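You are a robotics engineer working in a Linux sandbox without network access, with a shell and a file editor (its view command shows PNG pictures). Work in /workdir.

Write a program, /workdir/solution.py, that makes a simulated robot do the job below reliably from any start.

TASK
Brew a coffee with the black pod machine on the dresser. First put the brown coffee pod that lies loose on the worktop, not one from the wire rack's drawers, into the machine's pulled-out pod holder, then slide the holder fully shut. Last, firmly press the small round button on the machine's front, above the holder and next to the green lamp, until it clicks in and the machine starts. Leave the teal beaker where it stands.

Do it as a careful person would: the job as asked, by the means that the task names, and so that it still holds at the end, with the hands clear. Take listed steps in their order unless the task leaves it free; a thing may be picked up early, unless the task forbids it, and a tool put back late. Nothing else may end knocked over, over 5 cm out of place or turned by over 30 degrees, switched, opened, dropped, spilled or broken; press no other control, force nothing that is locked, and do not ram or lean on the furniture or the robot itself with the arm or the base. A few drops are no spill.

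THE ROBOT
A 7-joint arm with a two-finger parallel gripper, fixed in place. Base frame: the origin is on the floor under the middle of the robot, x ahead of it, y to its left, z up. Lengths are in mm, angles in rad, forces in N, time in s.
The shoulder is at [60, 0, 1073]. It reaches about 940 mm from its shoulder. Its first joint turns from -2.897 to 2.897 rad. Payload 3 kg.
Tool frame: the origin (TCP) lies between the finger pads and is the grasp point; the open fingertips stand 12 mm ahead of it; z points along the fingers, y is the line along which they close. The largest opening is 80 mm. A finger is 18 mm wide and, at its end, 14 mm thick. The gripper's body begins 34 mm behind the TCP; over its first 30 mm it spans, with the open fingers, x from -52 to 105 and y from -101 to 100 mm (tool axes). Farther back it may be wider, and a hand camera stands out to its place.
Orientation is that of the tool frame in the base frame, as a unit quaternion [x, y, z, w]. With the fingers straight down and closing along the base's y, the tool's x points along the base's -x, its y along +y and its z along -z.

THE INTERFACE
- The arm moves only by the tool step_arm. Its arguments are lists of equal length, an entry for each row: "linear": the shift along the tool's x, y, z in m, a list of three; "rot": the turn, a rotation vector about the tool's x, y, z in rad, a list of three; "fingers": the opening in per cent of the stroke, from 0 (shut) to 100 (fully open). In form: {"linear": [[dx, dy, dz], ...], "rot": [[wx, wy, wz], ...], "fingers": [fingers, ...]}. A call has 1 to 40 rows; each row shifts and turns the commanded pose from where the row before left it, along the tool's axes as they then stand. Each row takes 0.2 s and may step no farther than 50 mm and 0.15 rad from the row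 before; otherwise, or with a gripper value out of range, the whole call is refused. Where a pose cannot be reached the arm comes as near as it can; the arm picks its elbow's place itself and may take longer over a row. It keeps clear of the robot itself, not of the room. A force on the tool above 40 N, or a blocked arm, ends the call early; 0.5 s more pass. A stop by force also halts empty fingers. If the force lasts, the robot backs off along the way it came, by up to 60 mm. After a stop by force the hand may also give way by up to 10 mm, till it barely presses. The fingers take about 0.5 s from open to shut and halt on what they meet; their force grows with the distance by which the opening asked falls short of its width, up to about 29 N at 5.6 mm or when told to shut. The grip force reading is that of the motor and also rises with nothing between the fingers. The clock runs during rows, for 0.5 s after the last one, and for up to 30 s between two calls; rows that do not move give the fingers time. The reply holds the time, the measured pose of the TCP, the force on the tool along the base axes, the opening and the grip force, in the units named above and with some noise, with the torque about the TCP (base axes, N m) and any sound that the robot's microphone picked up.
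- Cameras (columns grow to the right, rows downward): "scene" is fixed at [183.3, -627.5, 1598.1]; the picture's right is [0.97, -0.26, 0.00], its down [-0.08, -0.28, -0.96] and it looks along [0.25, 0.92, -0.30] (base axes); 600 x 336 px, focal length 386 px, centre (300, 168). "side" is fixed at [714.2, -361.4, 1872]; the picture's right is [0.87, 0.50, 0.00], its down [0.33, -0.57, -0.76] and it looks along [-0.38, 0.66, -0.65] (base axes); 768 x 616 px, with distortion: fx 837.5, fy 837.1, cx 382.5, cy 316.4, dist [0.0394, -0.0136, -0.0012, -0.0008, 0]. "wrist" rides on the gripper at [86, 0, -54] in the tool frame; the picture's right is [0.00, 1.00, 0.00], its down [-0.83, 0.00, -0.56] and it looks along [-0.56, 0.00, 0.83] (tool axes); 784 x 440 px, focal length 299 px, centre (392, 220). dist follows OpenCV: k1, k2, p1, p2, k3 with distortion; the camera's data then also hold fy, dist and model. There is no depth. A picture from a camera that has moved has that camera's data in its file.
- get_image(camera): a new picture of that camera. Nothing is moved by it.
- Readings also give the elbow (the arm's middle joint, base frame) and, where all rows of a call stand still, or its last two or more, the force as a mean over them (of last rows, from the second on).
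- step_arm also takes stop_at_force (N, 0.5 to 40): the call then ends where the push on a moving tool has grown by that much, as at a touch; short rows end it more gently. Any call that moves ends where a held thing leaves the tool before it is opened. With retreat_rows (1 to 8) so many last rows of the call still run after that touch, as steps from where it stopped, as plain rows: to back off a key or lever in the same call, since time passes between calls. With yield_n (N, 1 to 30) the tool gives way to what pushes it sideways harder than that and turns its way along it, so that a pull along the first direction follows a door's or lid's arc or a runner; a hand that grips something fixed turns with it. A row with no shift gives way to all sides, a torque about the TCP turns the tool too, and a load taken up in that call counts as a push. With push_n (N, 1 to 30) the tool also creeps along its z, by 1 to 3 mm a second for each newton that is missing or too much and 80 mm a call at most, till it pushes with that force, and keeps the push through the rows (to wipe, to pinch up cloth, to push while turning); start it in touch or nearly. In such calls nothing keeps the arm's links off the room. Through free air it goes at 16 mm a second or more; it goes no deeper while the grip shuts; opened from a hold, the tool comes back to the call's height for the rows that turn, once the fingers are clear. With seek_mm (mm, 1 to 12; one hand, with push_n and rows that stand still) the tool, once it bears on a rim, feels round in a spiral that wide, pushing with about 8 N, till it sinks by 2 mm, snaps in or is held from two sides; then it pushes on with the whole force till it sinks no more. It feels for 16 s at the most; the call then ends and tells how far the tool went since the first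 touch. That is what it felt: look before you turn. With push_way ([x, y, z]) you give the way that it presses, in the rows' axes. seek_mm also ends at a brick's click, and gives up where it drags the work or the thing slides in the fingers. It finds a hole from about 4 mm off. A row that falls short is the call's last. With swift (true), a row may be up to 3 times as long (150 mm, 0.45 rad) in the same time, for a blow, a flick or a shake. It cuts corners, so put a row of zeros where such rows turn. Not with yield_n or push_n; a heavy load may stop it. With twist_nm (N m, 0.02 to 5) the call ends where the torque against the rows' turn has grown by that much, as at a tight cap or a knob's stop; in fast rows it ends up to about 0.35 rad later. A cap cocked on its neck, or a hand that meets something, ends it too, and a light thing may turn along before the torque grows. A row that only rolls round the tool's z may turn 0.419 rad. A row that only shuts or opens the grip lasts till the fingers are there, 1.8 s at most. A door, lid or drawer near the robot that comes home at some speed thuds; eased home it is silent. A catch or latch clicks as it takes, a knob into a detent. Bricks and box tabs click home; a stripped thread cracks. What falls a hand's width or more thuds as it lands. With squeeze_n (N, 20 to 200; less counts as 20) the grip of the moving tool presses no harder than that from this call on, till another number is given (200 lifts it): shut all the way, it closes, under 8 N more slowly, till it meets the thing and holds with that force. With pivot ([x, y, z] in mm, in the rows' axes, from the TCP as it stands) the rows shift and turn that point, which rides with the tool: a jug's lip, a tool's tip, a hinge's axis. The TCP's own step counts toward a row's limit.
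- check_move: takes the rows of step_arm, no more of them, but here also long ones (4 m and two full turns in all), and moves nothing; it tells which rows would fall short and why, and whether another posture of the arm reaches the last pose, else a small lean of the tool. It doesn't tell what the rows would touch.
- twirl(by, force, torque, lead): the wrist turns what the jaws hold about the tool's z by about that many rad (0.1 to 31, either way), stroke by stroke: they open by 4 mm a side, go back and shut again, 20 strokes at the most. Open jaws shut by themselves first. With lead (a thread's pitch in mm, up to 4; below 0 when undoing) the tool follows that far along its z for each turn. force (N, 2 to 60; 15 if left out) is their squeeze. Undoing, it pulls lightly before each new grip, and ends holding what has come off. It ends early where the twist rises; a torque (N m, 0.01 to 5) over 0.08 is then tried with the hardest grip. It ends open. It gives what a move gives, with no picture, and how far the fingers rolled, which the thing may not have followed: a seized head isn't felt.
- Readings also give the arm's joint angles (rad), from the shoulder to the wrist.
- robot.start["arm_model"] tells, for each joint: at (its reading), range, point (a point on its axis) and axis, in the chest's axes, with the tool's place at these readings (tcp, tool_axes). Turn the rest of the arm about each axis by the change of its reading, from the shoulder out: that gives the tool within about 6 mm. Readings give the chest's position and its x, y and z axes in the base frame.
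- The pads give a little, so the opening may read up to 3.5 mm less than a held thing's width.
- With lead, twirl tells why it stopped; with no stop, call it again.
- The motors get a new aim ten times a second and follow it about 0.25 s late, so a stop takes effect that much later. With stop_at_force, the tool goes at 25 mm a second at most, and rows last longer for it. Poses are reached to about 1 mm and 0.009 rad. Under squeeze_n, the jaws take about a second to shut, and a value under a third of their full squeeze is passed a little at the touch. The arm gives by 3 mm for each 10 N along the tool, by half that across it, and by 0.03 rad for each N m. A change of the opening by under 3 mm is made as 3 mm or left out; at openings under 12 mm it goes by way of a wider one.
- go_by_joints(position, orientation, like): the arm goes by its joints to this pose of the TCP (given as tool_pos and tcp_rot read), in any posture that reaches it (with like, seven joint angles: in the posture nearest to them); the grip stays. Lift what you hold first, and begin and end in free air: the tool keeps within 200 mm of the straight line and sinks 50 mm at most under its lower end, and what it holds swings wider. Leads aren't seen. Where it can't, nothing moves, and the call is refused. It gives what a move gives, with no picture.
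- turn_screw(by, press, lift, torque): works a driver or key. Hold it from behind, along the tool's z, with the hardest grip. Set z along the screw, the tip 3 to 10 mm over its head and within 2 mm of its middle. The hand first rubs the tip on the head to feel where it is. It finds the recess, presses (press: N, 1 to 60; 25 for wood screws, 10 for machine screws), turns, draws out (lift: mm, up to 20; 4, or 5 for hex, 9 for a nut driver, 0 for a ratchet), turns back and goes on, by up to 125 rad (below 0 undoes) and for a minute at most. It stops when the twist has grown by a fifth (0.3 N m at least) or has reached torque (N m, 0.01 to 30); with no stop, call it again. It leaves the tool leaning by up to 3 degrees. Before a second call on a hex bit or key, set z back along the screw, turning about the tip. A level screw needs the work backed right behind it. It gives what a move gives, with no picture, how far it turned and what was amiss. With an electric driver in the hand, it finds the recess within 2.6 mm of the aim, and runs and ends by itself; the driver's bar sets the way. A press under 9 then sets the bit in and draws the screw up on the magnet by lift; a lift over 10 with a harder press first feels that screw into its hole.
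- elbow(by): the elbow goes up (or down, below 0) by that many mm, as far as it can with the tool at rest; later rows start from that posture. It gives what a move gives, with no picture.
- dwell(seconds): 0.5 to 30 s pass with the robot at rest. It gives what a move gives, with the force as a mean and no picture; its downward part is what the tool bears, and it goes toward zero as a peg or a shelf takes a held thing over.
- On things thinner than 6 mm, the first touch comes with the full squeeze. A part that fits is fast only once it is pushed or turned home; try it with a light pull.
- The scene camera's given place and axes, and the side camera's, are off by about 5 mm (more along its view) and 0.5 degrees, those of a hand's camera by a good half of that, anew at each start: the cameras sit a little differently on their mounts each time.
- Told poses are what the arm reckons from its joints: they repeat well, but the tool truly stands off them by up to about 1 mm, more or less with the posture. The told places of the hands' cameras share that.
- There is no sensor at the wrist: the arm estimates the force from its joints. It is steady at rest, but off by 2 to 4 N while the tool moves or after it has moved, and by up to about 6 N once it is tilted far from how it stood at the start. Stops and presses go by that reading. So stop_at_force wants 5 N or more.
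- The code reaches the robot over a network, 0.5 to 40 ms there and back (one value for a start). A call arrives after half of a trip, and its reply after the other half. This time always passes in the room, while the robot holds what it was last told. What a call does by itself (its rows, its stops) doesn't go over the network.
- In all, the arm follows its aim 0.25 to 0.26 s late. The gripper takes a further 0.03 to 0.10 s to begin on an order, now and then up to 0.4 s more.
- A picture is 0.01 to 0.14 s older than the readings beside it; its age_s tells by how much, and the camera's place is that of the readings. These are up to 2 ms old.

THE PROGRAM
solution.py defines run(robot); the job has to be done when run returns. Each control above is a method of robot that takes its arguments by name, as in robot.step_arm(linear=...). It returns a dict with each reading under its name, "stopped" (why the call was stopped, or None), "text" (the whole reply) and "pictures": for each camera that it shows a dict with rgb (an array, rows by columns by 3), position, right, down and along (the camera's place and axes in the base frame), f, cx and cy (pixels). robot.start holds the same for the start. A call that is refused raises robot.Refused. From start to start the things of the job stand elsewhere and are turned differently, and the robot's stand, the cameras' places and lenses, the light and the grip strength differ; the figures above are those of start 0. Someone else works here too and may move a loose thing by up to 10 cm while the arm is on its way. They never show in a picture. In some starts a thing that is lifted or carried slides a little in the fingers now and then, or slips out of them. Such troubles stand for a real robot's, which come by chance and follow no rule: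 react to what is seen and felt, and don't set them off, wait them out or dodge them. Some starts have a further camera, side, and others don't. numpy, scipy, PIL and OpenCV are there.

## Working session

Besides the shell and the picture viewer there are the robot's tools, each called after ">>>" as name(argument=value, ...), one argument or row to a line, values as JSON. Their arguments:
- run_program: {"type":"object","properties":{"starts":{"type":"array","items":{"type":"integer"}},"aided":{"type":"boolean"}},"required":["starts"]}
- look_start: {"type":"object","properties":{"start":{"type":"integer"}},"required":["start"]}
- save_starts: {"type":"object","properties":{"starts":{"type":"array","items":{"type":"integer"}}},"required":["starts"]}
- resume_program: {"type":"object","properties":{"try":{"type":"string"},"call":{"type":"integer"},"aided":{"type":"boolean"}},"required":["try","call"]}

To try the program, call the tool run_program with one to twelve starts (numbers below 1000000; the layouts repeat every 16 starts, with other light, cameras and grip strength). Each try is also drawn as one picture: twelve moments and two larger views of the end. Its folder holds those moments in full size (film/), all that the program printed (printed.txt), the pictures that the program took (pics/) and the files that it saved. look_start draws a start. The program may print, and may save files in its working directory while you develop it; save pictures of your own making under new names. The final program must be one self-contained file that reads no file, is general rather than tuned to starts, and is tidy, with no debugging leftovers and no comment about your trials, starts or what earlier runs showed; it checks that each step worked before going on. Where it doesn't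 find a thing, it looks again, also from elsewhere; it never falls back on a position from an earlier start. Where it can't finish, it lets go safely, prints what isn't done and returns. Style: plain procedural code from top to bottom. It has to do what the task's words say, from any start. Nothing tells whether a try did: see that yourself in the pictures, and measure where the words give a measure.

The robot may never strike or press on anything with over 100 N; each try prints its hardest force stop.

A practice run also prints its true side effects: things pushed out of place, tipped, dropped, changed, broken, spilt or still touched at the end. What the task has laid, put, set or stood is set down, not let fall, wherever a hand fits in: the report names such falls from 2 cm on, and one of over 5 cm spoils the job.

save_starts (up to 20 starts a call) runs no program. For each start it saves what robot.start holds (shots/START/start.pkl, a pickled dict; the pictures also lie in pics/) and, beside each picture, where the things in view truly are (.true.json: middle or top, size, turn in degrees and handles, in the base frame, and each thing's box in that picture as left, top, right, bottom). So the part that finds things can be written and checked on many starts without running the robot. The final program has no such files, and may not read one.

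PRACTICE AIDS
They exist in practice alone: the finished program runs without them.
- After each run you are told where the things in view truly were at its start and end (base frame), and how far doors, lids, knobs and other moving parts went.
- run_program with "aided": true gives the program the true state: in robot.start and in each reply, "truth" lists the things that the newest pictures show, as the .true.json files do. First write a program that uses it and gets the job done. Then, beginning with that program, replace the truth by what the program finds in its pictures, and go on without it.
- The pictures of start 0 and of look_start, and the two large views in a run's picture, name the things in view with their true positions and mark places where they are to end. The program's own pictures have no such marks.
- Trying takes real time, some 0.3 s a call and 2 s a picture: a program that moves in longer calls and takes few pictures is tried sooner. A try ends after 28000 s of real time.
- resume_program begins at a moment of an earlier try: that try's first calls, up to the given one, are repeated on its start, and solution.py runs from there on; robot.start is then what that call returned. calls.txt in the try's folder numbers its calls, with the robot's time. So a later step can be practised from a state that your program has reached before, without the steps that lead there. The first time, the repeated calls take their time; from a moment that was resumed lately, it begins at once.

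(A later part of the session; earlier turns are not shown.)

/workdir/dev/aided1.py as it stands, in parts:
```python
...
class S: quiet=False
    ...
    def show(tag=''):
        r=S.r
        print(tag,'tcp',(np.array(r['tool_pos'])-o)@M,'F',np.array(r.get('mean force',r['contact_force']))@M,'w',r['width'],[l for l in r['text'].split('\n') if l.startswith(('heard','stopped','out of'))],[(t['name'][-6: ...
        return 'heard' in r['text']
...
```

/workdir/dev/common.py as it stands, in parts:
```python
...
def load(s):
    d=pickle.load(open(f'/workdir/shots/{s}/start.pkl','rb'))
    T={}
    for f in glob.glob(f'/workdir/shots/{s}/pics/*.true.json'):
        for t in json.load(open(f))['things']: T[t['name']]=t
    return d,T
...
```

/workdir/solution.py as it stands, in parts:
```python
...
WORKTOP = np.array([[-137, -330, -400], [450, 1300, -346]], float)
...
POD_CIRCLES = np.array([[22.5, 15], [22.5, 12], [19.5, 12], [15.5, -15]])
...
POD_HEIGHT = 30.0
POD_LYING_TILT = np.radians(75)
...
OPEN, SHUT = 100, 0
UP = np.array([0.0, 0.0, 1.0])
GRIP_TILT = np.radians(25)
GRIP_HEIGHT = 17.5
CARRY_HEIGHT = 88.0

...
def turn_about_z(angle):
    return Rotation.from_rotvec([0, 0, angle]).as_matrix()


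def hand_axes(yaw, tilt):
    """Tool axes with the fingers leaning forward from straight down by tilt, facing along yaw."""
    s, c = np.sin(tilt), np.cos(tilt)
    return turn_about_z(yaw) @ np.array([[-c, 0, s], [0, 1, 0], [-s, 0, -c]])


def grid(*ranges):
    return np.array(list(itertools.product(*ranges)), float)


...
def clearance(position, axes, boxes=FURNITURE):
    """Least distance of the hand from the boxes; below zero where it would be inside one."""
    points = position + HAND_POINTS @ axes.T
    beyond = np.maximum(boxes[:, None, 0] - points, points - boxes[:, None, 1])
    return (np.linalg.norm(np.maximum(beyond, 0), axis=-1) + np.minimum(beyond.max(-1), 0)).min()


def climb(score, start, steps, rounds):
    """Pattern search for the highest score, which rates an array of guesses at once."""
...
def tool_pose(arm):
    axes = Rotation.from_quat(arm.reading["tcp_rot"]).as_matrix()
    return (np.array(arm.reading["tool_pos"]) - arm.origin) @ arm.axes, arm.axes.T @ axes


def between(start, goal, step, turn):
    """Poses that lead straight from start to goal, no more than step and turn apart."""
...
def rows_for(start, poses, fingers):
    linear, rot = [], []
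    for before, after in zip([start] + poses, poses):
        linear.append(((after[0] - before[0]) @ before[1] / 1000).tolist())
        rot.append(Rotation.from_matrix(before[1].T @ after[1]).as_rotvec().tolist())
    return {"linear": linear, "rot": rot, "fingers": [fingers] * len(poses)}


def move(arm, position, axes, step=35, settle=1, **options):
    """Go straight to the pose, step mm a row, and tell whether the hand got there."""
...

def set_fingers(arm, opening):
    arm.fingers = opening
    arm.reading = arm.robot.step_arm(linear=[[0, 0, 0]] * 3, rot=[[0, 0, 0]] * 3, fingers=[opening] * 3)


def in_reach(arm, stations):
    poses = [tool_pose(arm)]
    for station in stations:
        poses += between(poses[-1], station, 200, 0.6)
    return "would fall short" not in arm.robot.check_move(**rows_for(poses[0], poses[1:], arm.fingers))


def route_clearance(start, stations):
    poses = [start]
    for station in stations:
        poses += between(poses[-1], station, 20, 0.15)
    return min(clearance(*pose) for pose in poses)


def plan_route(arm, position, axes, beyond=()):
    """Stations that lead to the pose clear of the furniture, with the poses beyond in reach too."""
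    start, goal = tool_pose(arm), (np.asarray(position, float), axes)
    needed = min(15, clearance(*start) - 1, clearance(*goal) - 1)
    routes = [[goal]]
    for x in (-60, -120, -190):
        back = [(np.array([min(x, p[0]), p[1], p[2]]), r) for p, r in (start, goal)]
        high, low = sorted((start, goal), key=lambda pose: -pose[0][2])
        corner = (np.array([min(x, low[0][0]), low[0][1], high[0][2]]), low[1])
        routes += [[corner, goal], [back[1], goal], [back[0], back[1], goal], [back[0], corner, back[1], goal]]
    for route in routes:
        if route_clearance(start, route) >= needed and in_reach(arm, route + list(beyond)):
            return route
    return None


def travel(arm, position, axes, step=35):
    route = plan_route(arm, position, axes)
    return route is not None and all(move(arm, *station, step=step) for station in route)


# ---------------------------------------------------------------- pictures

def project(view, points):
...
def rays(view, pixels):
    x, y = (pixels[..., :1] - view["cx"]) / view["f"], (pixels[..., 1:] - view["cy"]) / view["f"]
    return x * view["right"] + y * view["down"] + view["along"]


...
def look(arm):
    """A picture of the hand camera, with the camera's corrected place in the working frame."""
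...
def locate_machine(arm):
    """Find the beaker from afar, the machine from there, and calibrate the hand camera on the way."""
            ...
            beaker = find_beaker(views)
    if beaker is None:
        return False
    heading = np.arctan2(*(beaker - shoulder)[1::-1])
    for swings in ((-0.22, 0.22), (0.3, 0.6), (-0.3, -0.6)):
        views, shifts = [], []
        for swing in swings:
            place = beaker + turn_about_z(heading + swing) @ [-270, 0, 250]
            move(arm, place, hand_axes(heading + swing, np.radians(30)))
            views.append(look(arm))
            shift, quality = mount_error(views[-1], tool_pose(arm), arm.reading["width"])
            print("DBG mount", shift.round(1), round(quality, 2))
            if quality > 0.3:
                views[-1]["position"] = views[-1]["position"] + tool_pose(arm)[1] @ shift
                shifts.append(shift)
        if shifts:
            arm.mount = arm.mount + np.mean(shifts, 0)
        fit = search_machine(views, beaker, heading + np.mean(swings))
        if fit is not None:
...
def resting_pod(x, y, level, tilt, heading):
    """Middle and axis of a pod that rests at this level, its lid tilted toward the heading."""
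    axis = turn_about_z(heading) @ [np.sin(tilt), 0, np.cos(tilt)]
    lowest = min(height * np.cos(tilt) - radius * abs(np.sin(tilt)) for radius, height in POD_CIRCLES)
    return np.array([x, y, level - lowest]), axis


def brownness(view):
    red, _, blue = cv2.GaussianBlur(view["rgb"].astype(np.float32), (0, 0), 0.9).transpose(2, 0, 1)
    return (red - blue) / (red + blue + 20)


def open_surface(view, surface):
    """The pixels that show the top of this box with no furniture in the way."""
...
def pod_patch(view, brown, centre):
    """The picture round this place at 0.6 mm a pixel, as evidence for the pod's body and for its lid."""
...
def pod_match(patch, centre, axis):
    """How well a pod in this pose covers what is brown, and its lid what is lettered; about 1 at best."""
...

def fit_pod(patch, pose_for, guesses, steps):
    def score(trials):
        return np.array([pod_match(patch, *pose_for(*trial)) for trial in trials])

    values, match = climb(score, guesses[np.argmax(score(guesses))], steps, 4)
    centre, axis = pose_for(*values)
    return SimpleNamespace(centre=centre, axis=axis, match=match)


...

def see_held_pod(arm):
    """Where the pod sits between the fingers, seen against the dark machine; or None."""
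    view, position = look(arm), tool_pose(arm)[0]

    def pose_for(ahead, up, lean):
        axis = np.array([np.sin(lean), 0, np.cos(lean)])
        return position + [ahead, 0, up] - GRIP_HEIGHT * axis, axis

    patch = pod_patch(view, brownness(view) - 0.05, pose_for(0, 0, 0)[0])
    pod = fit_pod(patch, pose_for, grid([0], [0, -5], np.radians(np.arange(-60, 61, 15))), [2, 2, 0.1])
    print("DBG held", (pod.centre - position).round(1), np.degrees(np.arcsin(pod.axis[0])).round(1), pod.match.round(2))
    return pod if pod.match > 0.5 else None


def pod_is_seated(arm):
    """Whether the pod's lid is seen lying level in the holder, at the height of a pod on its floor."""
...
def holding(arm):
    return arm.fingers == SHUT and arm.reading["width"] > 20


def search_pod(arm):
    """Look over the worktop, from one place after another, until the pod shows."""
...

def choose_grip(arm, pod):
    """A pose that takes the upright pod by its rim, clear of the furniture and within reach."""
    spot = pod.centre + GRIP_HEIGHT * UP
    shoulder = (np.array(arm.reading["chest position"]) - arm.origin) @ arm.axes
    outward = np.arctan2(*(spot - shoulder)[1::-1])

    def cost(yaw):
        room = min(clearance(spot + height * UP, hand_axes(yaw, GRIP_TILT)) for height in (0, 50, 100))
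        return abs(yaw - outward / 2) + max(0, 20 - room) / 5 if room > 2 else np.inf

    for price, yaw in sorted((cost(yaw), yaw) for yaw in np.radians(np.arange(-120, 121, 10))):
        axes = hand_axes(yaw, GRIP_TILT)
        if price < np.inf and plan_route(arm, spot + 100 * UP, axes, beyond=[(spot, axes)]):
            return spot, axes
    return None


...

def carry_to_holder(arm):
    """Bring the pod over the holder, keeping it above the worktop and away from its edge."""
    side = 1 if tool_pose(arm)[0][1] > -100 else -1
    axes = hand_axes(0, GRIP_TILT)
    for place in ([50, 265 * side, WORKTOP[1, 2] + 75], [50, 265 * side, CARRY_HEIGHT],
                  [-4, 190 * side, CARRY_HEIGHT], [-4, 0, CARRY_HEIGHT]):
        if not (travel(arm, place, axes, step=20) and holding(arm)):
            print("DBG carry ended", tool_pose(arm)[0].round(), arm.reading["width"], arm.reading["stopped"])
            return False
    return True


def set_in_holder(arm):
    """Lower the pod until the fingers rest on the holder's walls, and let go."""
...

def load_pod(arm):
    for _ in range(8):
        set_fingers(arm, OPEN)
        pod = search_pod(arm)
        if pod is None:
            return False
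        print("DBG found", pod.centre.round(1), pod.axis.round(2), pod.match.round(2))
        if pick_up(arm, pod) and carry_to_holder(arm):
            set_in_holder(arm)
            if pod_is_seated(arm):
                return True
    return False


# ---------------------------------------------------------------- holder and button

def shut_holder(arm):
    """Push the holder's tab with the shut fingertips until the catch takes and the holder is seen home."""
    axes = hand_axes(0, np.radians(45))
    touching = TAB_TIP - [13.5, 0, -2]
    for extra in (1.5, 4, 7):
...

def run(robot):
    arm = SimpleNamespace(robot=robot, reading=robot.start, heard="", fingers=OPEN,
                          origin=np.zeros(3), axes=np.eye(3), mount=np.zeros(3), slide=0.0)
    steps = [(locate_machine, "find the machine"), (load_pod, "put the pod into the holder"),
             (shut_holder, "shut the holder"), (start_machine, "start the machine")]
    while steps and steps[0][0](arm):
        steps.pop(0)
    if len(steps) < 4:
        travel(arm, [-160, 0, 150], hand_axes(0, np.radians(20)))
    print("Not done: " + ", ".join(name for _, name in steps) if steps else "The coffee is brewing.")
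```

>>> run_program(
  starts=[0,7,14],
)

```text
start 0: the program ran to its end; ended at 100 s after 112 calls; force stops 0; side effects: none; picture: runs/008_start0/film.png
truly, at the start (base frame, mm): coffee pod middle [401.0, 282.0, 925.0], turned 118.0 degrees; coffee machine holder top [570.0, 103.0, 1256.0], turned -135.0 degrees; pod holder middle [561.0, 94.0, 1268.0], slid to 85.0 (shut 0.0, open 85.0); coffee button middle [620.0, 111.0, 1344.0], slid to -0.0 (shut 0.0, open 3.0)
truly, at the end (base frame, mm): coffee pod middle [357.0, 250.0, 925.0], turned -180.0 degrees; coffee machine holder top [570.0, 103.0, 1256.0], turned -135.0 degrees; pod holder middle [561.0, 94.0, 1268.0], slid to 85.0 (shut 0.0, open 85.0); coffee button middle [620.0, 111.0, 1344.0], slid to -0.0 (shut 0.0, open 3.0); espresso beaker middle [629.0, 163.0, 1154.0], turned -135.0 degrees; pod coffee machine middle [707.0, 240.0, 1235.0], turned -45.0 degrees; mug middle [718.0, 308.0, 1536.0], turned -39.0 degrees; mug middle [814.0, 208.0, 1536.0], turned -48.0 degrees; coffee pod middle [608.0, 141.0, 1022.0], turned -135.0 degrees; coffee pod middle [658.0, 92.0, 1022.0], turned -135.0 degrees
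truly, parts that move: pod holder slides from 0 (shut) to 85 (open) mm: 85 at the start, 85 to 85 on the way, 85 at the end; coffee button slides from 0 (shut) to 3 (open) mm: -0 at the start, -0 to -0 on the way, -0 at the end; right china cupboard door turns from 0 (shut) to 100 (open) degrees: 0 at the start, 0 to 0 on the way, 0 at the end; upper pod drawer slides from 0 (shut) to 200 (open) mm: 0 at the start, 0 to 0 on the way, 0 at the end; tea light drawer slides from 0 (shut) to 205 (open) mm: 0 at the start, 0 to 0 on the way, 0 at the end; lower pod drawer slides from 0 (shut) to 200 (open) mm: 0 at the start, 0 to 0 on the way, 0 at the end; battery drawer slides from 0 (shut) to 394 (open) mm: 0 at the start, 0 to 0 on the way, 0 at the end
0.8  0.77]
DBG fits [0.96 0.74 0.72 0.95 0.87]
DBG found [   4.9  246.6 -331. ] [0. 0. 1.] 0.96
DBG fits [1.06 0.75 0.95 0.97 0.81]
DBG pod 100 [   4.1  246.  -331. ] [0. 0. 1.] 1.06
DBG fits [0.91 0.64 0.72 0.73 0.63]
DBG pod 42 [   3.   245.8 -331. ] [0. 0. 1.] 0.91
DBG width 44.5
DBG carry ended [  50.  265. -269.] 0.0 stopped in row 7: the held thing left the tool; the commanded pose is now the measured one
DBG fits [0.47 0.71 0.63 0.6  0.62]
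DBG fits [0.02 0.03 0.04 0.05 0.02]
DBG found [ -49.5  255.1 -331. ] [ 0.  0. -1.] 0.71
DBG fits [0.67 0.86 0.75 0.73 0.74]
DBG pod 100 [ -50.4  254.7 -331. ] [ 0.  0. -1.] 0.86
DBG fits [0.45 0.75 0.64 0.46 0.63]
DBG pod 42 [ -51.2  254.5 -331. ] [ 0.  0. -1.] 0.75
DBG fits [0.46 0.7  0.62 0.6  0.61]
DBG found [ -48.9  254.8 -331. ] [ 0.  0. -1.] 0.7
DBG fits [0.67 0.87 0.75 0.73 0.75]
DBG pod 100 [ -50.6  254.4 -331. ] [ 0.  0. -1.] 0.87
DBG fits [0.46 0.76 0.64 0.47 0.64]
DBG pod 42 [ -51.1  254.1 -331. ] [ 0.  0. -1.] 0.76
DBG fits [0.46 0.69 0.62 0.59 0.6 ]
DBG found [ -49.6  254.7 -331. ] [ 0.  0. -1.] 0.69
DBG fits [0.67 0.86 0.75 0.74 0.75]
DBG pod 100 [ -50.3  254.3 -331. ] [ 0.  0. -1.] 0.86
DBG fits [0.46 0.76 0.64 0.47 0.64]
DBG pod 42 [ -51.2  254.5 -331. ] [ 0.  0. -1.] 0.76
DBG fits [0.45 0.69 0.61 0.6  0.6 ]
DBG fits [0.03 0.04 0.05 0.05 0.04]
DBG found [ -49.3  254.7 -331. ] [ 0.  0. -1.] 0.69
DBG fits [0.66 0.86 0.74 0.72 0.74]
DBG pod 100 [ -50.4  254.4 -331. ] [ 0.  0. -1.] 0.86
DBG fits [0.46 0.76 0.64 0.47 0.64]
DBG pod 42 [ -51.1  254.2 -331. ] [ 0.  0. -1.] 0.76
DBG fits [0.43 0.67 0.61 0.58 0.59]
DBG found [ -49.   255.1 -331. ] [ 0.  0. -1.] 0.67
DBG fits [0.68 0.87 0.76 0.75 0.75]
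DBG pod 100 [ -50.4  254.9 -331. ] [ 0.  0. -1.] 0.87
DBG fits [0.46 0.76 0.64 0.47 0.64]
DBG pod 42 [ -51.2  254.3 -331. ] [ 0.  0. -1.] 0.76
DBG fits [0.46 0.69 0.61 0.6  0.6 ]
DBG fits [0.02 0.04 0.04 0.04 0.03]
DBG found [ -49.4  254.9 -331. ] [ 0.  0. -1.] 0.69
DBG fits [0.67 0.86 0.75 0.73 0.7 ]
DBG pod 100 [ -50.5  254.6 -331. ] [ 0.  0. -1.] 0.86
DBG fits [0.45 0.75 0.64 0.46 0.64]
DBG pod 42 [ -51.3  254.4 -331. ] [ 0.  0. -1.] 0.75
DBG fits [0.47 0.7  0.63 0.6  0.61]
DBG fits [0.03 0.04 0.06 0.05 0.03]
DBG found [ -49.5  255.2 -331. ] [ 0.  0. -1.] 0.7
DBG fits [0.67 0.86 0.75 0.73 0.74]
DBG pod 100 [ -50.4  254.6 -331. ] [ 0.  0. -1.] 0.86
DBG fits [0.45 0.76 0.64 0.46 0.64]
DBG pod 42 [ -51.   254.4 -331. ] [ 0.  0. -1.] 0.76
Not done: put the pod into the holder, shut the holder, start the machine

start 7: the program ran to its end; ended at 78 s after 70 calls; force stops 0; side effects: none; picture: runs/008_start7/film.png
truly, at the start (base frame, mm): coffee pod middle [658.0, 83.0, 925.0], turned 46.0 degrees; coffee machine holder top [626.0, -280.0, 1256.0], turned 180.0 degrees; pod holder middle [614.0, -280.0, 1268.0], slid to 85.0 (shut 0.0, open 85.0); coffee button middle [667.0, -310.0, 1344.0], slid to -0.0 (shut 0.0, open 3.0)
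truly, at the end (base frame, mm): coffee pod middle [712.0, -279.0, 1271.0], turned 41.0 degrees; coffee machine holder top [711.0, -280.0, 1256.0], turned -180.0 degrees; pod holder middle [699.0, -280.0, 1268.0], slid to 0.0 (shut 0.0, open 85.0); coffee button middle [668.0, -310.0, 1344.0], slid to -0.0 (shut 0.0, open 3.0); espresso beaker middle [710.0, -280.0, 1154.0], turned -180.0 degrees; pod coffee machine middle [820.0, -280.0, 1235.0], turned -90.0 degrees; mug middle [876.0, -240.0, 1536.0], turned -84.0 degrees; mug middle [873.0, -378.0, 1536.0], turned -93.0 degrees; coffee pod middle [680.0, -280.0, 1022.0], turned -180.0 degrees; coffee pod middle [680.0, -350.0, 1022.0], turned -180.0 degrees
truly, parts that move: pod holder slides from 0 (shut) to 85 (open) mm: 85 at the start, -0 to 85 on the way, 0 at the end; coffee button slides from 0 (shut) to 3 (open) mm: -0 at the start, -0 to 3 on the way, -0 at the end; upper pod drawer slides from 0 (shut) to 200 (open) mm: 0 at the start, 0 to 0 on the way, 0 at the end; tea light drawer slides from 0 (shut) to 205 (open) mm: 0 at the start, 0 to 0 on the way, 0 at the end; battery drawer slides from 0 (shut) to 394 (open) mm: 0 at the start, 0 to 0 on the way, 0 at the end; clothes peg drawer slides from 0 (shut) to 205 (open) mm: 0 at the start, 0 to 0 on the way, 0 at the end; lower pod drawer slides from 0 (shut) to 200 (open) mm: 0 at the start, 0 to 0 on the way, 0 at the end; right china cupboard door turns from 0 (shut) to 100 (open) degrees: 0 at the start, 0 to 0 on the way, 0 at the end
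DBG mount [-3.7 -4.2  4.1] 0.76
DBG mount [-3.2 -4.2  4.1] 0.76
DBG machine [ 6.6786e+02 -3.1033e+02  1.3435e+03 -1.0000e-02  0.0000e+00] [0.73 0.47]
DBG machine [ 3.711e+01 -2.895e+01  8.830e+01  1.000e-02 -2.000e-02] [0.77 0.7 ]
DBG fits [0.75 0.59 0.65 0.76 0.75]
DBG fits [0.14 0.17 0.17 0.14 0.17]
DBG found [  32.8  360.4 -331. ] [0. 0. 1.] 0.75
DBG fits [1.08 0.75 0.82 1.05 0.99]
DBG pod 100 [  33.7  361.7 -331. ] [0. 0. 1.] 1.08
DBG fits [0.94 0.68 0.71 0.81 0.8 ]
DBG pod 42 [  33.9  362.2 -331. ] [0. 0. 1.] 0.94
DBG width 44.8
DBG held [ -1.6   0.  -17.7] 3.6 0.73
DBG lowered [-1.8 -0.1 48.9] 44.8
DBG seated [0.9825 0.     0.    ] 0.83
DBG pushed [ 1.2 -0.3 19.3] heard: click None [-6.4  0.8 -0.5]
DBG machine [ 39.76 -30.35  87.53   0.    85.31] [0.76 0.91]
DBG pressed [ 26.7 -31.8  88.1] heard: click None [-8.4  2.9 -1.1]
DBG lamp 255 122.0
The coffee is brewing.

start 14: the program ran to its end; ended at 91 s after 1652 calls; force stops 0; side effects: none; picture: runs/008_start14/film.png
truly, at the start (base frame, mm): coffee pod middle [673.0, -486.0, 925.0], turned 102.0 degrees; coffee machine holder top [370.0, -476.0, 1256.0], turned 90.0 degrees; pod holder middle [370.0, -464.0, 1268.0], slid to 85.0 (shut 0.0, open 85.0); coffee button middle [340.0, -517.0, 1344.0], slid to -0.0 (shut 0.0, open 3.0); mug middle [135.0, -725.0, 1536.0], turned -176.0 degrees
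truly, at the end (base frame, mm): coffee pod middle [673.0, -486.0, 925.0], turned 102.0 degrees; coffee machine holder top [370.0, -476.0, 1256.0], turned 90.0 degrees; pod holder middle [370.0, -464.0, 1268.0], slid to 85.0 (shut 0.0, open 85.0); coffee button middle [340.0, -517.0, 1344.0], slid to -0.0 (shut 0.0, open 3.0); espresso beaker middle [370.0, -560.0, 1154.0], turned 90.0 degrees; pod coffee machine middle [370.0, -670.0, 1235.0], turned 180.0 degrees; coffee pod middle [370.0, -530.0, 1022.0], turned 90.0 degrees; coffee pod middle [300.0, -530.0, 1022.0], turned 90.0 degrees
truly, parts that move: pod holder slides from 0 (shut) to 85 (open) mm: 85 at the start, 85 to 85 on the way, 85 at the end; coffee button slides from 0 (shut) to 3 (open) mm: -0 at the start, -0 to -0 on the way, -0 at the end; upper pod drawer slides from 0 (shut) to 200 (open) mm: 0 at the start, 0 to 0 on the way, 0 at the end; battery drawer slides from 0 (shut) to 394 (open) mm: 0 at the start, 0 to 0 on the way, 0 at the end; tea light drawer slides from 0 (shut) to 205 (open) mm: 0 at the start, 0 to 0 on the way, 0 at the end
DBG mount [-2.4 -0.7  1.3] 0.81
DBG mount [-2.  -0.7  1. ] 0.82
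DBG machine [ 339.66 -518.13 1342.59   -1.55    0.  ] [0.79 0.54]
DBG machine [ 3.658e+01 -2.984e+01  8.842e+01 -2.000e-02  4.000e-02] [0.8  0.77]
DBG fits [0.86 0.68 0.69 0.82 0.88]
DBG fits [0.18 0.21 0.21 0.17 0.21]
DBG found [  11.   300.3 -331. ] [0. 0. 1.] 0.86
DBG fits [0.84 0.68 0.7  0.81 0.87]
DBG fits [0.2  0.23 0.21 0.19 0.23]
DBG found [  13.4  305.8 -327.1] [-0.26 -0.93  0.26] 0.87
DBG fits [0.85 0.68 0.7  0.82 0.87]
DBG fits [0.2  0.23 0.23 0.18 0.23]
DBG found [  10.9  300.4 -331. ] [0. 0. 1.] 0.85
DBG fits [0.84 0.68 0.7  0.8  0.87]
DBG fits [0.2  0.23 0.23 0.19 0.22]
DBG found [  10.7  300.2 -331. ] [0. 0. 1.] 0.84
DBG fits [0.83 0.67 0.69 0.79 0.86]
DBG fits [0.2  0.23 0.23 0.19 0.23]
DBG found [  11.1  300.4 -331. ] [0. 0. 1.] 0.83
DBG fits [0.86 0.68 0.7  0.82 0.88]
DBG fits [0.19 0.22 0.22 0.18 0.22]
DBG found [  10.9  300.4 -331. ] [0. 0. 1.] 0.86
DBG fits [0.84 0.65 0.68 0.79 0.86]
DBG fits [0.2  0.23 0.23 0.19 0.23]
DBG found [  11.1  300.5 -331. ] [0. 0. 1.] 0.84
DBG fits [0.82 0.67 0.69 0.79 0.85]
DBG fits [0.2  0.23 0.23 0.18 0.23]
DBG found [  11.2  300.4 -331. ] [0. 0. 1.] 0.82
Not done: put the pod into the holder, shut the holder, start the machine
```

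```bash
cd /workdir && cp solution.py dev/v2.py && python - <<'E'
s=open('solution.py').read()
s=s[:s.index('def run(robot):')]+'''def run(robot):
    arm = SimpleNamespace(robot=robot, reading=robot.start, heard="", fingers=OPEN,
                          origin=np.zeros(3), axes=np.eye(3), mount=np.zeros(3), slide=0.0)
    np.set_printoptions(precision=2,suppress=True)
    locate_machine(arm)
    pod=search_pod(arm)
    print(tool_pose(arm)[0],arm.reading['joint angles'],(np.array(arm.reading["chest position"]) - arm.origin) @ arm.axes)
    spot = pod.centre + GRIP_HEIGHT * UP
    for yaw in (20,40,60,80):
        axes=hand_axes(np.radians(yaw),GRIP_TILT)
        for st in ([(spot+100*UP,axes)],[(spot+100*UP,axes),(spot,axes)]):
            poses = [tool_pose(arm)]
            for station in st: poses += between(poses[-1], station, 200, 0.6)
            print(yaw,round(clearance(spot,axes)),round(route_clearance(poses[0],st)),robot.check_move(**rows_for(poses[0], poses[1:], arm.fingers))['text'])
'''
open('solution.py','w').write(s)
E
python - <<'E'
import pickle
d=pickle.load(open('/workdir/shots/14/start.pkl','rb')); print(d['arm_model'])
E
```

```text
{'at': [-1.68459, -0.15638, -0.0747, 0.9725, -0.01571, 2.326, -1.76976], 'range': [[-2.86234, 2.86234], [-1.72788, 1.72788], [-2.86234, 2.86234], [0.10472, 3.03687], [-2.86234, 2.86234], [-0.57596, 3.12414], [-3.64774, 2.07694]], 'point': [[60.0, 0.0, 0.0], [60.0, 0.0, 0.0], [65.6, 48.9, 312.1], [50.3, -31.1, 325.0], [4.9, -249.9, 648.0], [4.9, -249.9, 648.0], [-12.3, -336.1, 540.9]], 'axis': [[0.0, 0.0, 1.0], [0.9935, -0.1135, 0.0], [0.0177, 0.1548, 0.9878], [0.9824, -0.1863, 0.0116], [-0.1436, -0.7145, 0.6847], [0.9804, -0.1969, 0.0002], [0.0004, 0.0009, -1.0]], 'slides': [False, False, False, False, False, False, False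], 'tcp': [-12.3, -336.0, 440.9], 'tool_axes': [[-1.0, -0.0008, -0.0004], [-0.0008, 1.0, 0.0009], [0.0004, 0.0009, -1.0]]}
```

>>> run_program(
  starts=[14],
  aided=true,
)

```text
start 14: the program ran to its end; ended at 14 s after 24 calls; force stops 0; side effects: none; picture: runs/009_start14/film.png
truly, at the start (base frame, mm): coffee pod middle [673.0, -486.0, 925.0], turned 102.0 degrees; coffee machine holder top [370.0, -476.0, 1256.0], turned 90.0 degrees; pod holder middle [370.0, -464.0, 1268.0], slid to 85.0 (shut 0.0, open 85.0); coffee button middle [340.0, -517.0, 1344.0], slid to -0.0 (shut 0.0, open 3.0); mug middle [135.0, -725.0, 1536.0], turned -176.0 degrees
truly, at the end (base frame, mm): coffee pod middle [673.0, -486.0, 925.0], turned 102.0 degrees; coffee machine holder top [370.0, -476.0, 1256.0], turned 90.0 degrees; pod holder middle [370.0, -464.0, 1268.0], slid to 85.0 (shut 0.0, open 85.0); coffee button middle [340.0, -517.0, 1344.0], slid to -0.0 (shut 0.0, open 3.0); espresso beaker middle [370.0, -560.0, 1154.0], turned 90.0 degrees; pod coffee machine middle [370.0, -670.0, 1235.0], turned 180.0 degrees; coffee pod middle [370.0, -530.0, 1022.0], turned 90.0 degrees; coffee pod middle [440.0, -600.0, 1022.0], turned 90.0 degrees; coffee pod middle [300.0, -530.0, 1022.0], turned 90.0 degrees
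truly, parts that move: pod holder slides from 0 (shut) to 85 (open) mm: 85 at the start, 85 to 85 on the way, 85 at the end; coffee button slides from 0 (shut) to 3 (open) mm: -0 at the start, -0 to -0 on the way, -0 at the end; upper pod drawer slides from 0 (shut) to 200 (open) mm: 0 at the start, 0 to 0 on the way, 0 at the end
DBG mount [-2.4 -0.7  1.3] 0.81
DBG mount [-2.  -0.7  1. ] 0.82
DBG machine [ 339.66 -518.13 1342.59   -1.55    0.  ] [0.79 0.54]
DBG machine [ 36.86 -30.52  88.58  -0.02  -0.12] [0.8  0.77]
DBG fits [0.85 0.69 0.71 0.82 0.88]
DBG fits [0.16 0.19 0.19 0.15 0.19]
[-170.67  169.41   71.13] [-2.461, -0.433, 1.513, 1.332, 0.414, 1.733, 0.377] [-474.94 -370.36 -182.17]
20 52 46 would fall short: row 2 (row 2: joint 1 at its end (1 is at the shoulder); short by 51.0 mm and 0.052 rad; another posture of the arm reaches the last pose)
20 52 46 would fall short: row 2, 3 (row 2: joint 1 at its end (1 is at the shoulder); short by 51.0 mm and 0.052 rad; another posture of the arm reaches the last pose)
40 24 24 would fall short: row 2 (row 2: joint 1 at its end (1 is at the shoulder); short by 48.0 mm and 0.07 rad; another posture of the arm reaches the last pose)
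40 24 24 would fall short: row 2, 3 (row 2: joint 1 at its end (1 is at the shoulder); short by 48.0 mm and 0.07 rad; another posture of the arm reaches the last pose)
60 5 -2 would fall short: row 2 (row 2: joint 1 at its end (1 is at the shoulder); short by 64.0 mm and 0.14 rad; another posture of the arm reaches the last pose)
60 5 -2 would fall short: row 2, 3 (row 2: joint 1 at its end (1 is at the shoulder); short by 64.0 mm and 0.14 rad; another posture of the arm reaches the last pose)
80 -7 1 would fall short: row 2 (row 2: joint 1 at its end (1 is at the shoulder); short by 89.0 mm and 0.279 rad; another posture of the arm reaches the last pose)
80 -7 -7 would fall short: row 2, 3 (row 2: joint 1 at its end (1 is at the shoulder); short by 89.0 mm and 0.279 rad; another posture of the arm reaches the last pose)
```

```bash
cd /workdir && cat > dev/t14.py <<'E'
import sys; sys.path.insert(0,'/workdir/dev')
from common import *
np.set_printoptions(precision=1,suppress=True,linewidth=200,sign=' ')
C=pickle.load(open('/workdir/dev/cache.pkl','rb'))
for s,c in C.items():
    if 'l' not in c['views']: continue
    print('%2d'%s,((np.array([60,0,0])-c['o'])@c['M'])[:2].round(),' '.join('%s'%np.array(c['views'][t]['reading']['joint angles'])[:3] for t in('far','l','r','near','top','hover130','down','over','end')))
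for t in('far','l','r','near','top','hover130','down','over','prebtn','end'): print(t,np.array(C[14]['views'][t]['reading']['joint angles']),C[14]['views'][t]['reading']['elbow'],np.array(C[2]['views'][t]['reading']['joint angles']))
E
python dev/t14.py
```

```text
 0 [-433.  288.] [ 0.3 -0.7 -0.4] [ 0.2 -0.7 -0.1] [ 0.4 -0.4 -0.5] [ 0.3 -0.5 -0.2] [ 0.4 -0.9  0.2] [ 0.3 -0.5  0.4] [ 0.4 -0.2  0.4] [ 0.3 -0.3 -0.2] [ 0.3 -0.5 -0.2]
 1 [-616.   30.] [-0.  -0.7 -0.1] [-0.1 -0.4  0.2] [ 0.  -0.4 -0.2] [-0.  -0.3 -0. ] [ 0.2 -0.2  0.3] [ 0.3  0.3  0.4] [ 0.4  0.5  0.3] [ 0.  -0.1 -0.1] [ 0.  -0.3 -0.1]
 2 [-366. -320.] [ 0.8 -0.7  0.4] [ 0.6 -0.3  0.5] [ 0.8 -0.8  0.1] [ 0.7 -0.5  0.2] [ 1.   0.4  0.5] [ 0.8  0.6  0.5] [ 0.9  0.7  0.4] [ 0.7 -0.4  0.1] [ 0.7 -0.5  0.2]
 3 [-666.  -20.] [ 0.3 -0.6 -0.1] [ 0.2 -0.2 -0. ] [ 0.3 -0.3 -0.3] [ 0.3 -0.1 -0.2] [ 0.5  0.1  0.1] [ 0.4  0.2  0.1] [ 0.5  0.4  0. ] [ 0.2  0.1 -0.2] [ 0.2 -0.1 -0.2]
 5 [-434. -228.] [ 0.  -0.8  0.1] [-0.1 -0.5  0.2] [ 0.1 -0.8 -0.1] [-0.  -0.6 -0. ] [ 0.1  0.1  0.2] [ 0.1  0.6  0.3] [ 0.1  0.8  0.2] [ 0.  -0.4 -0.2] [ 0.  -0.6 -0.1]
 6 [-334. -228.] [ 0.5 -0.9  0.1] [ 0.3 -0.6  0.1] [ 0.5 -1.  -0.1] [ 0.4 -0.8 -0.1] [ 0.5 -0.   0. ] [ 0.4  0.  -0.1] [ 0.5  0.2 -0.2] [ 0.5 -0.7 -0.3] [ 0.5 -0.8 -0.1]
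 7 [-566.  280.] [-0.4 -0.5 -0.3] [-0.4 -0.4 -0.1] [-0.4 -0.1 -0.4] [-0.3 -0.2 -0.2] [-0.2 -0.5  0.2] [-0.2  0.   0.3] [-0.1  0.1  0.2] [-0.3  0.  -0.2] [-0.3 -0.2 -0.3]
 8 [-634.  -13.] [ 0.4 -0.7  0.3] [ 0.2 -0.4  0.6] [ 0.4 -0.4  0.2] [ 0.3 -0.3  0.4] [ 0.5 -0.   0.8] [ 0.9  0.6  0.8] [ 0.9  0.8  0.7] [ 0.3  0.   0.5] [ 0.3 -0.3  0.4]
 9 [-683.   23.] [-0.6 -0.5 -0.2] [-0.6 -0.2 -0.1] [-0.6 -0.2 -0.4] [-0.5 -0.1 -0.3] [-0.3  0.1 -0. ] [-0.4  0.5  0.1] [-0.4  0.6  0.1] [-0.6  0.2 -0.3] [-0.5 -0.1 -0.3]
10 [-666.   30.] [ 0.5 -0.6 -0.3] [ 0.4 -0.3 -0.2] [ 0.5 -0.3 -0.6] [ 0.5 -0.2 -0.5] [ 0.7  0.  -0.2] [ 0.6  0.4 -0.2] [ 0.4  0.6 -0.1] [ 0.4  0.1 -0.5] [ 0.5 -0.2 -0.5]
11 [-534.  187.] [ 0.7 -0.8 -0.3] [ 0.6 -0.6 -0.1] [ 0.8 -0.5 -0.5] [ 0.8 -0.4 -0.3] [ 0.8 -0.6  0.1] [ 1.1 -0.2  0.3] [ 1.   0.   0.3] [ 0.7 -0.2 -0.2] [ 0.7 -0.4 -0.2]
12 [-684.  -63.] [ 0.9 -0.5  0. ] [ 0.8 -0.2  0.2] [ 0.8 -0.2 -0.1] [ 0.8 -0.1  0.1] [ 1.1  0.3  0.4] [ 1.2  0.6  0.4] [ 1.2  0.7  0.3] [ 0.8  0.2  0.1] [ 0.7 -0.1  0.2]
13 [-384. -278.] [ 0.3 -0.7  0.1] [ 0.2 -0.4  0.1] [ 0.3 -0.8 -0.1] [ 0.2 -0.6 -0.1] [ 0.4  0.2  0.1] [ 0.3  0.5  0.2] [ 0.2  0.5  0.1] [ 0.2 -0.4 -0.2] [ 0.2 -0.6 -0.1]
14 [-476. -310.] [-2.  -1.   0.7] [-2.4 -0.9  1. ] [-2.  -0.9  0.6] [-2.3 -0.8  0.9] [-0.6  0.7  0.6] [-1.1  0.6  0.6] [-1.   0.9  0.5] [-1.1 -0.2  0.1] [-1.1 -0.3  0.2]
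15 [-666.   30.] [ 0.2 -0.6 -0.2] [ 0.1 -0.3 -0. ] [ 0.2 -0.3 -0.3] [ 0.2 -0.1 -0.2] [ 0.4  0.   0.1] [ 0.3  0.3  0.1] [ 0.3  0.5  0. ] [ 0.2  0.1 -0.2] [ 0.2 -0.1 -0.2]
far [-2.  -1.   0.7  1.9  0.5  1.6  0.3] [210.1, 194.9, 1288.1] [ 0.8 -0.7  0.4  1.9 -0.2  1.6  1.1]
l [-2.4 -0.9  1.   1.5  0.5  1.6  0.5] [258.0, 97.9, 1313.0] [ 0.6 -0.3  0.5  1.6 -0.4  1.7  1.3]
r [-2.  -0.9  0.6  1.9  0.5  1.4 -0.1] [187.0, 156.0, 1331.0] [ 0.8 -0.8  0.1  2.  -0.2  1.4  0.7]
near [-2.3 -0.8  0.9  1.8  0.5  1.3  0.2] [228.0, 102.0, 1333.9] [ 0.7 -0.5  0.2  1.9 -0.3  1.4  0.9]
top [-0.6  0.7  0.6  0.5 -0.6  2.   1.1] [284.0, -114.9, 1281.0] [ 1.   0.4  0.5  0.8 -0.4  1.9  1.3]
hover130 [-1.1  0.6  0.6  1.5 -0.5  0.7  0.2] [205.1, -197.0, 1290.0] [ 0.8  0.6  0.5  1.5 -0.6  0.8  0.7]
down [-1.   0.9  0.5  1.2 -0.6  0.7  0.3] [262.1, -223.9, 1199.9] [ 0.9  0.7  0.4  1.6 -0.7  0.6  0.8]
over [-1.1 -0.2  0.1  1.7 -0.2  1.3  0.7] [85.9, -23.2, 1398.0] [ 0.7 -0.4  0.1  1.9 -0.3  1.3  0.8]
prebtn [-1.2 -0.4  0.2  2.1 -0.6  0.7  0.9] [59.0, 54.1, 1394.9] [ 0.6 -0.6  0.2  2.3 -0.7  0.9  1.1]
end [-1.1 -0.3  0.2  1.8 -0.3  1.3  0.7] [64.1, 35.0, 1398.0] [ 0.7 -0.5  0.2  1.9 -0.3  1.4  0.9]
```

```bash
cd /workdir && cp dev/v2.py solution.py && python - <<'E'
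s=open('solution.py').read()
s=s.replace('''def set_fingers(arm, opening):''','''def raise_elbow(arm):
    """Keep the elbow from drifting sideways, where it would use up the shoulder's range."""
    if abs(arm.reading["joint angles"][2]) > 0.35:
        before = arm.reading
        arm.reading = arm.robot.elbow(by=200)
        print("DBG elbow", before["joint angles"][:3], arm.reading["joint angles"][:3], round(arm.reading["time"] - before["time"], 1))


def set_fingers(arm, opening):''')
s=s.replace('''    for route in routes:
        if route_clearance(start, route) >= needed and in_reach(arm, route + list(beyond)):
            return route
    return None
''','''    clear = (route for route in routes if route_clearance(start, route) >= needed)
    return next((route for route in itertools.islice(clear, 2) if in_reach(arm, route + list(beyond))), None)
''')
s=s.replace('''    route = plan_route(arm, position, axes)
    return route is not None and all(move(arm, *station, step=step) for station in route)
''','''    route = plan_route(arm, position, axes)
    if route is None or not all(move(arm, *station, step=step) for station in route):
        return False
    raise_elbow(arm)
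    return True
''')
s=s.replace('''            move(arm, place, hand_axes(heading + swing, np.radians(30)))
''','''            move(arm, place, hand_axes(heading + swing, np.radians(30)))
            raise_elbow(arm)
''')
# joint fit over views
a=s.index('def fit_pod'); b=s.index('def see_held_pod')
s=s[:a]+'''def fit_pod(patches, pose_for, guesses, steps):
    def score(trials):
        return np.mean([[pod_match(patch, *pose_for(*trial)) for trial in trials] for patch in patches], 0)

    values, match = climb(score, guesses[np.argmax(score(guesses))], steps, 4)
    centre, axis = pose_for(*values)
    return SimpleNamespace(centre=centre, axis=axis, match=match)


def brown_on(view, surface):
    """How much browner than the surface each pixel is; not a number where the surface doesn't show."""
    free, brown = open_surface(view, surface), brownness(view)
    return np.where(free, brown - np.median(brown[free] if free.any() else 0), np.nan).astype(np.float32)


def see_pod(*views):
    """The pod that lies loose in these pictures, upright, upside down or on its side; or None."""
    level, view = WORKTOP[1, 2], views[-1]
    browns = [brown_on(each, WORKTOP) for each in views]
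    blobs = cv2.morphologyEx((browns[-1] > 0.22).astype(np.uint8), cv2.MORPH_CLOSE, np.ones((7, 7)))
    _, _, stats, middles = cv2.connectedComponentsWithStats(blobs)
    pods = []
    for area, middle in zip(stats[1:, cv2.CC_STAT_AREA], middles[1:]):
        line = rays(view, middle)
        depth = (level + POD_HEIGHT / 2 - view["position"][2]) / line[2]
        if not 300 < area * (depth / view["f"]) ** 2 < 4000:
            continue
        x, y, _ = centre = view["position"] + depth * line
        patches = [pod_patch(each, brown, centre) for each, brown in zip(views, browns)]
        for tilt in (0, np.pi):
            pods.append(fit_pod(patches, lambda a, b: resting_pod(a, b, level, tilt, 0), [[x, y]], [4, 4]))
        for first in range(0, 360, 120):
            guesses = grid([x - 4, x + 4], [y - 4, y + 4], np.radians(np.arange(first, first + 120, 30)))
            pods.append(fit_pod(patches, lambda a, b, c: resting_pod(a, b, level, POD_LYING_TILT, c), guesses, [3, 3, 0.2]))
        if max(pod.match for pod in pods[-5:]) > 0.3:
            print("DBG fits", np.round([pod.match for pod in pods[-5:]], 2))
    return max((pod for pod in pods if pod.match > 0.3), key=lambda pod: pod.match + 0.04 * pod.axis[2], default=None)


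'''+s[b:]
s=s.replace("pod = fit_pod(patch, pose_for,","pod = fit_pod([patch], pose_for,")
a=s.index('def choose_grip'); b=s.index('def carry_to_holder')
s=s[:a]+'''def grip_for(pod, yaw, tilt):
    """How the hand would hold the pod at this yaw and tilt, and the tilt that would then right it best."""
    axes = hand_axes(yaw, tilt)
    if pod.axis[2] > 0.9:
        spot = pod.centre + GRIP_HEIGHT * UP
    elif pod.axis[2] < -0.9:
        spot = pod.centre + 8 * UP
    else:
        spot = pod.centre + POD_CIRCLES[:2, 1].mean() * pod.axis - 3 * axes[:, 2]
    held_axis = pod.axis @ axes
    righting = max(LOW_TILTS, key=lambda other: hand_axes(0, other)[2] @ held_axis)
    return SimpleNamespace(spot=spot, axes=axes, yaw=yaw, away=UP if tilt > 0 else -axes[:, 2], righting=righting,
                           held_centre=(pod.centre - spot) @ axes, held_axis=held_axis,
                           lean=np.arccos(np.clip(hand_axes(0, righting)[2] @ held_axis, -1, 1)),
                           ready=pod.axis[2] > 0.9 and tilt == GRIP_TILT)


def turn_from(angle, other):
    return abs((angle - other + np.pi) % (2 * np.pi) - np.pi)


def outward_yaw(arm, place):
    shoulder = (np.array(arm.reading["chest position"]) - arm.origin) @ arm.axes
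    return np.arctan2(*(place - shoulder)[1::-1])


def choose_grip(arm, pod):
    """The handiest grip that is clear of the furniture and within reach, or None."""
    if abs(pod.axis[2]) > 0.9:
        yaws = np.radians(np.arange(-180, 180, 10))
    else:
        yaws = np.arctan2(pod.axis[1], pod.axis[0]) + np.radians([0, 180, 8, -8, 188, 172])
    easy_yaw = outward_yaw(arm, pod.centre) / 2

    def cost(grip):
        room = min(clearance(grip.spot + height * grip.away, grip.axes) for height in (0, 50, 100))
        awkward = turn_from(grip.yaw, easy_yaw) + 10 * abs(grip.held_axis[1])
        return awkward + 4 * grip.lean + 3 * (not grip.ready) + max(0, 20 - room) / 5 if room > 2 else np.inf

    grips = [grip_for(pod, yaw, tilt) for yaw in yaws for tilt in LOW_TILTS]
    costs = np.array([cost(grip) for grip in grips])
    for index in np.argsort(costs)[:min(40, np.isfinite(costs).sum())]:
        grip = grips[index]
        if plan_route(arm, grip.spot + 100 * grip.away, grip.axes, beyond=[(grip.spot, grip.axes)]):
            print("DBG grip", np.degrees([grip.yaw, np.arcsin(grip.axes[:2, 2] @ turn_about_z(grip.yaw)[:2, 0]), grip.righting, grip.lean]).round(), costs[index].round(1))
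            return grip
    return None


def close_in(arm, pod):
    """Come down over the pod, looking twice on the way; the grip for it once it lies as planned for."""
    for _ in range(6):
        grip = choose_grip(arm, pod)
        if grip is None:
            return None
        planned, views = pod, []
        for height, tolerance in ((100, 20), (42, 9)):
            if not travel(arm, grip.spot + height * grip.away, grip.axes):
                return None
            views.append(look(arm))
            before, pod = pod, see_pod(views[-1])
            if pod is None:
                return None
            if np.linalg.norm(pod.centre - before.centre) > tolerance:
                print("DBG moved", height, pod.centre.round(1))
                break
        else:
            pod = see_pod(*views) or pod
            print("DBG pod", pod.centre.round(1), pod.axis.round(2), pod.match.round(2))
            if pod.axis @ planned.axis > np.cos(np.radians(12)):
                return grip_for(pod, grip.yaw, grip.tilt)
    return None


def take(arm, grip):
    """Shut the fingers on the pod and lift it; they open again unless they hold it across its middle."""
    move(arm, grip.spot + 34 * grip.away, grip.axes)
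    if move(arm, grip.spot, grip.axes, step=5, stop_at_force=9):
        set_fingers(arm, SHUT)
        print("DBG width", arm.reading["width"])
        if not (42 if grip.ready else 30) < arm.reading["width"] < 47.5:
            set_fingers(arm, OPEN)
    else:
        print("DBG take stopped", (tool_pose(arm)[0] - grip.spot).round(1), arm.reading["stopped"])
    move(arm, tool_pose(arm)[0] + 45 * UP, grip.axes, step=10)
    return holding(arm)


def put_down(arm, grip):
    """Turn the held pod toward upright and set it on a roomy part of the worktop."""
    for y in sorted((330, 400, -230), key=lambda y: abs(y - grip.spot[1])):
        centre = resting_pod(0, y, WORKTOP[1, 2], grip.lean, 0)[0]
        easy_yaw = outward_yaw(arm, centre)
        for yaw in sorted(np.radians(np.arange(-180, 180, 15)), key=lambda yaw: turn_from(yaw, easy_yaw)):
            axes = hand_axes(yaw, grip.righting)
            spot, away = centre - axes @ grip.held_centre, UP if grip.righting > 0 else -axes[:, 2]
            stations = [(spot, axes), (spot + 60 * away, axes)]
            if min(clearance(*pose) for pose in stations) < 20 or not plan_route(arm, spot + 45 * UP, axes, stations):
                continue
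            print("DBG put", y, np.degrees(yaw).round())
            if travel(arm, spot + 45 * UP, axes, step=20) and move(arm, spot + 6 * UP, axes, step=5, stop_at_force=9):
                move(arm, spot - UP, axes, step=1, stop_at_force=5)
            if holding(arm) and tool_pose(arm)[0][2] > spot[2] + 15:
                continue
            print("DBG down", (tool_pose(arm)[0] - spot).round(1), arm.reading["width"])
            set_fingers(arm, OPEN)
            move(arm, tool_pose(arm)[0] + 60 * away, axes, step=10)
            return True
    return False


'''+s[b:]
s=s.replace("SimpleNamespace(spot=spot, axes=axes, yaw=yaw, away","SimpleNamespace(spot=spot, axes=axes, yaw=yaw, tilt=tilt, away")
s=s.replace("np.arcsin(grip.axes[:2, 2] @ turn_about_z(grip.yaw)[:2, 0])","grip.tilt")
s=s.replace("GRIP_HEIGHT = 17.5\n","LOW_TILTS = np.radians([25, 12, 0, -15, -32, -48])\nGRIP_HEIGHT = 17.5\n")
a=s.index('def load_pod'); b=s.index('# ---------------------------------------------------------------- holder and button')
s=s[:a]+'''def load_pod(arm):
    for _ in range(10):
        set_fingers(arm, OPEN)
        pod = search_pod(arm)
        if pod is None:
            return False
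        print("DBG found", pod.centre.round(1), pod.axis.round(2), pod.match.round(2))
        grip = close_in(arm, pod)
        if grip is None or not take(arm, grip):
            continue
        if not grip.ready:
            put_down(arm, grip)
        elif carry_to_holder(arm):
            set_in_holder(arm)
            if pod_is_seated(arm):
                return True
    return False


'''+s[b:]
s=s.replace('''    if route is None or not all(move(arm, *station, step=step) for station in route):
        return False''','''    if route is None or not all(move(arm, *station, step=step) for station in route):
        print("DBG travel failed", np.round(position), route is None, arm.reading["stopped"], tool_pose(arm)[0].round())
        return False''')
s=s.replace("def run(robot):\n","def run(robot):\n    np.set_printoptions(precision=2, suppress=True)  # DBG\n")
open('solution.py','w').write(s)
E
python -c "import solution"
```

```text
(no output)
```

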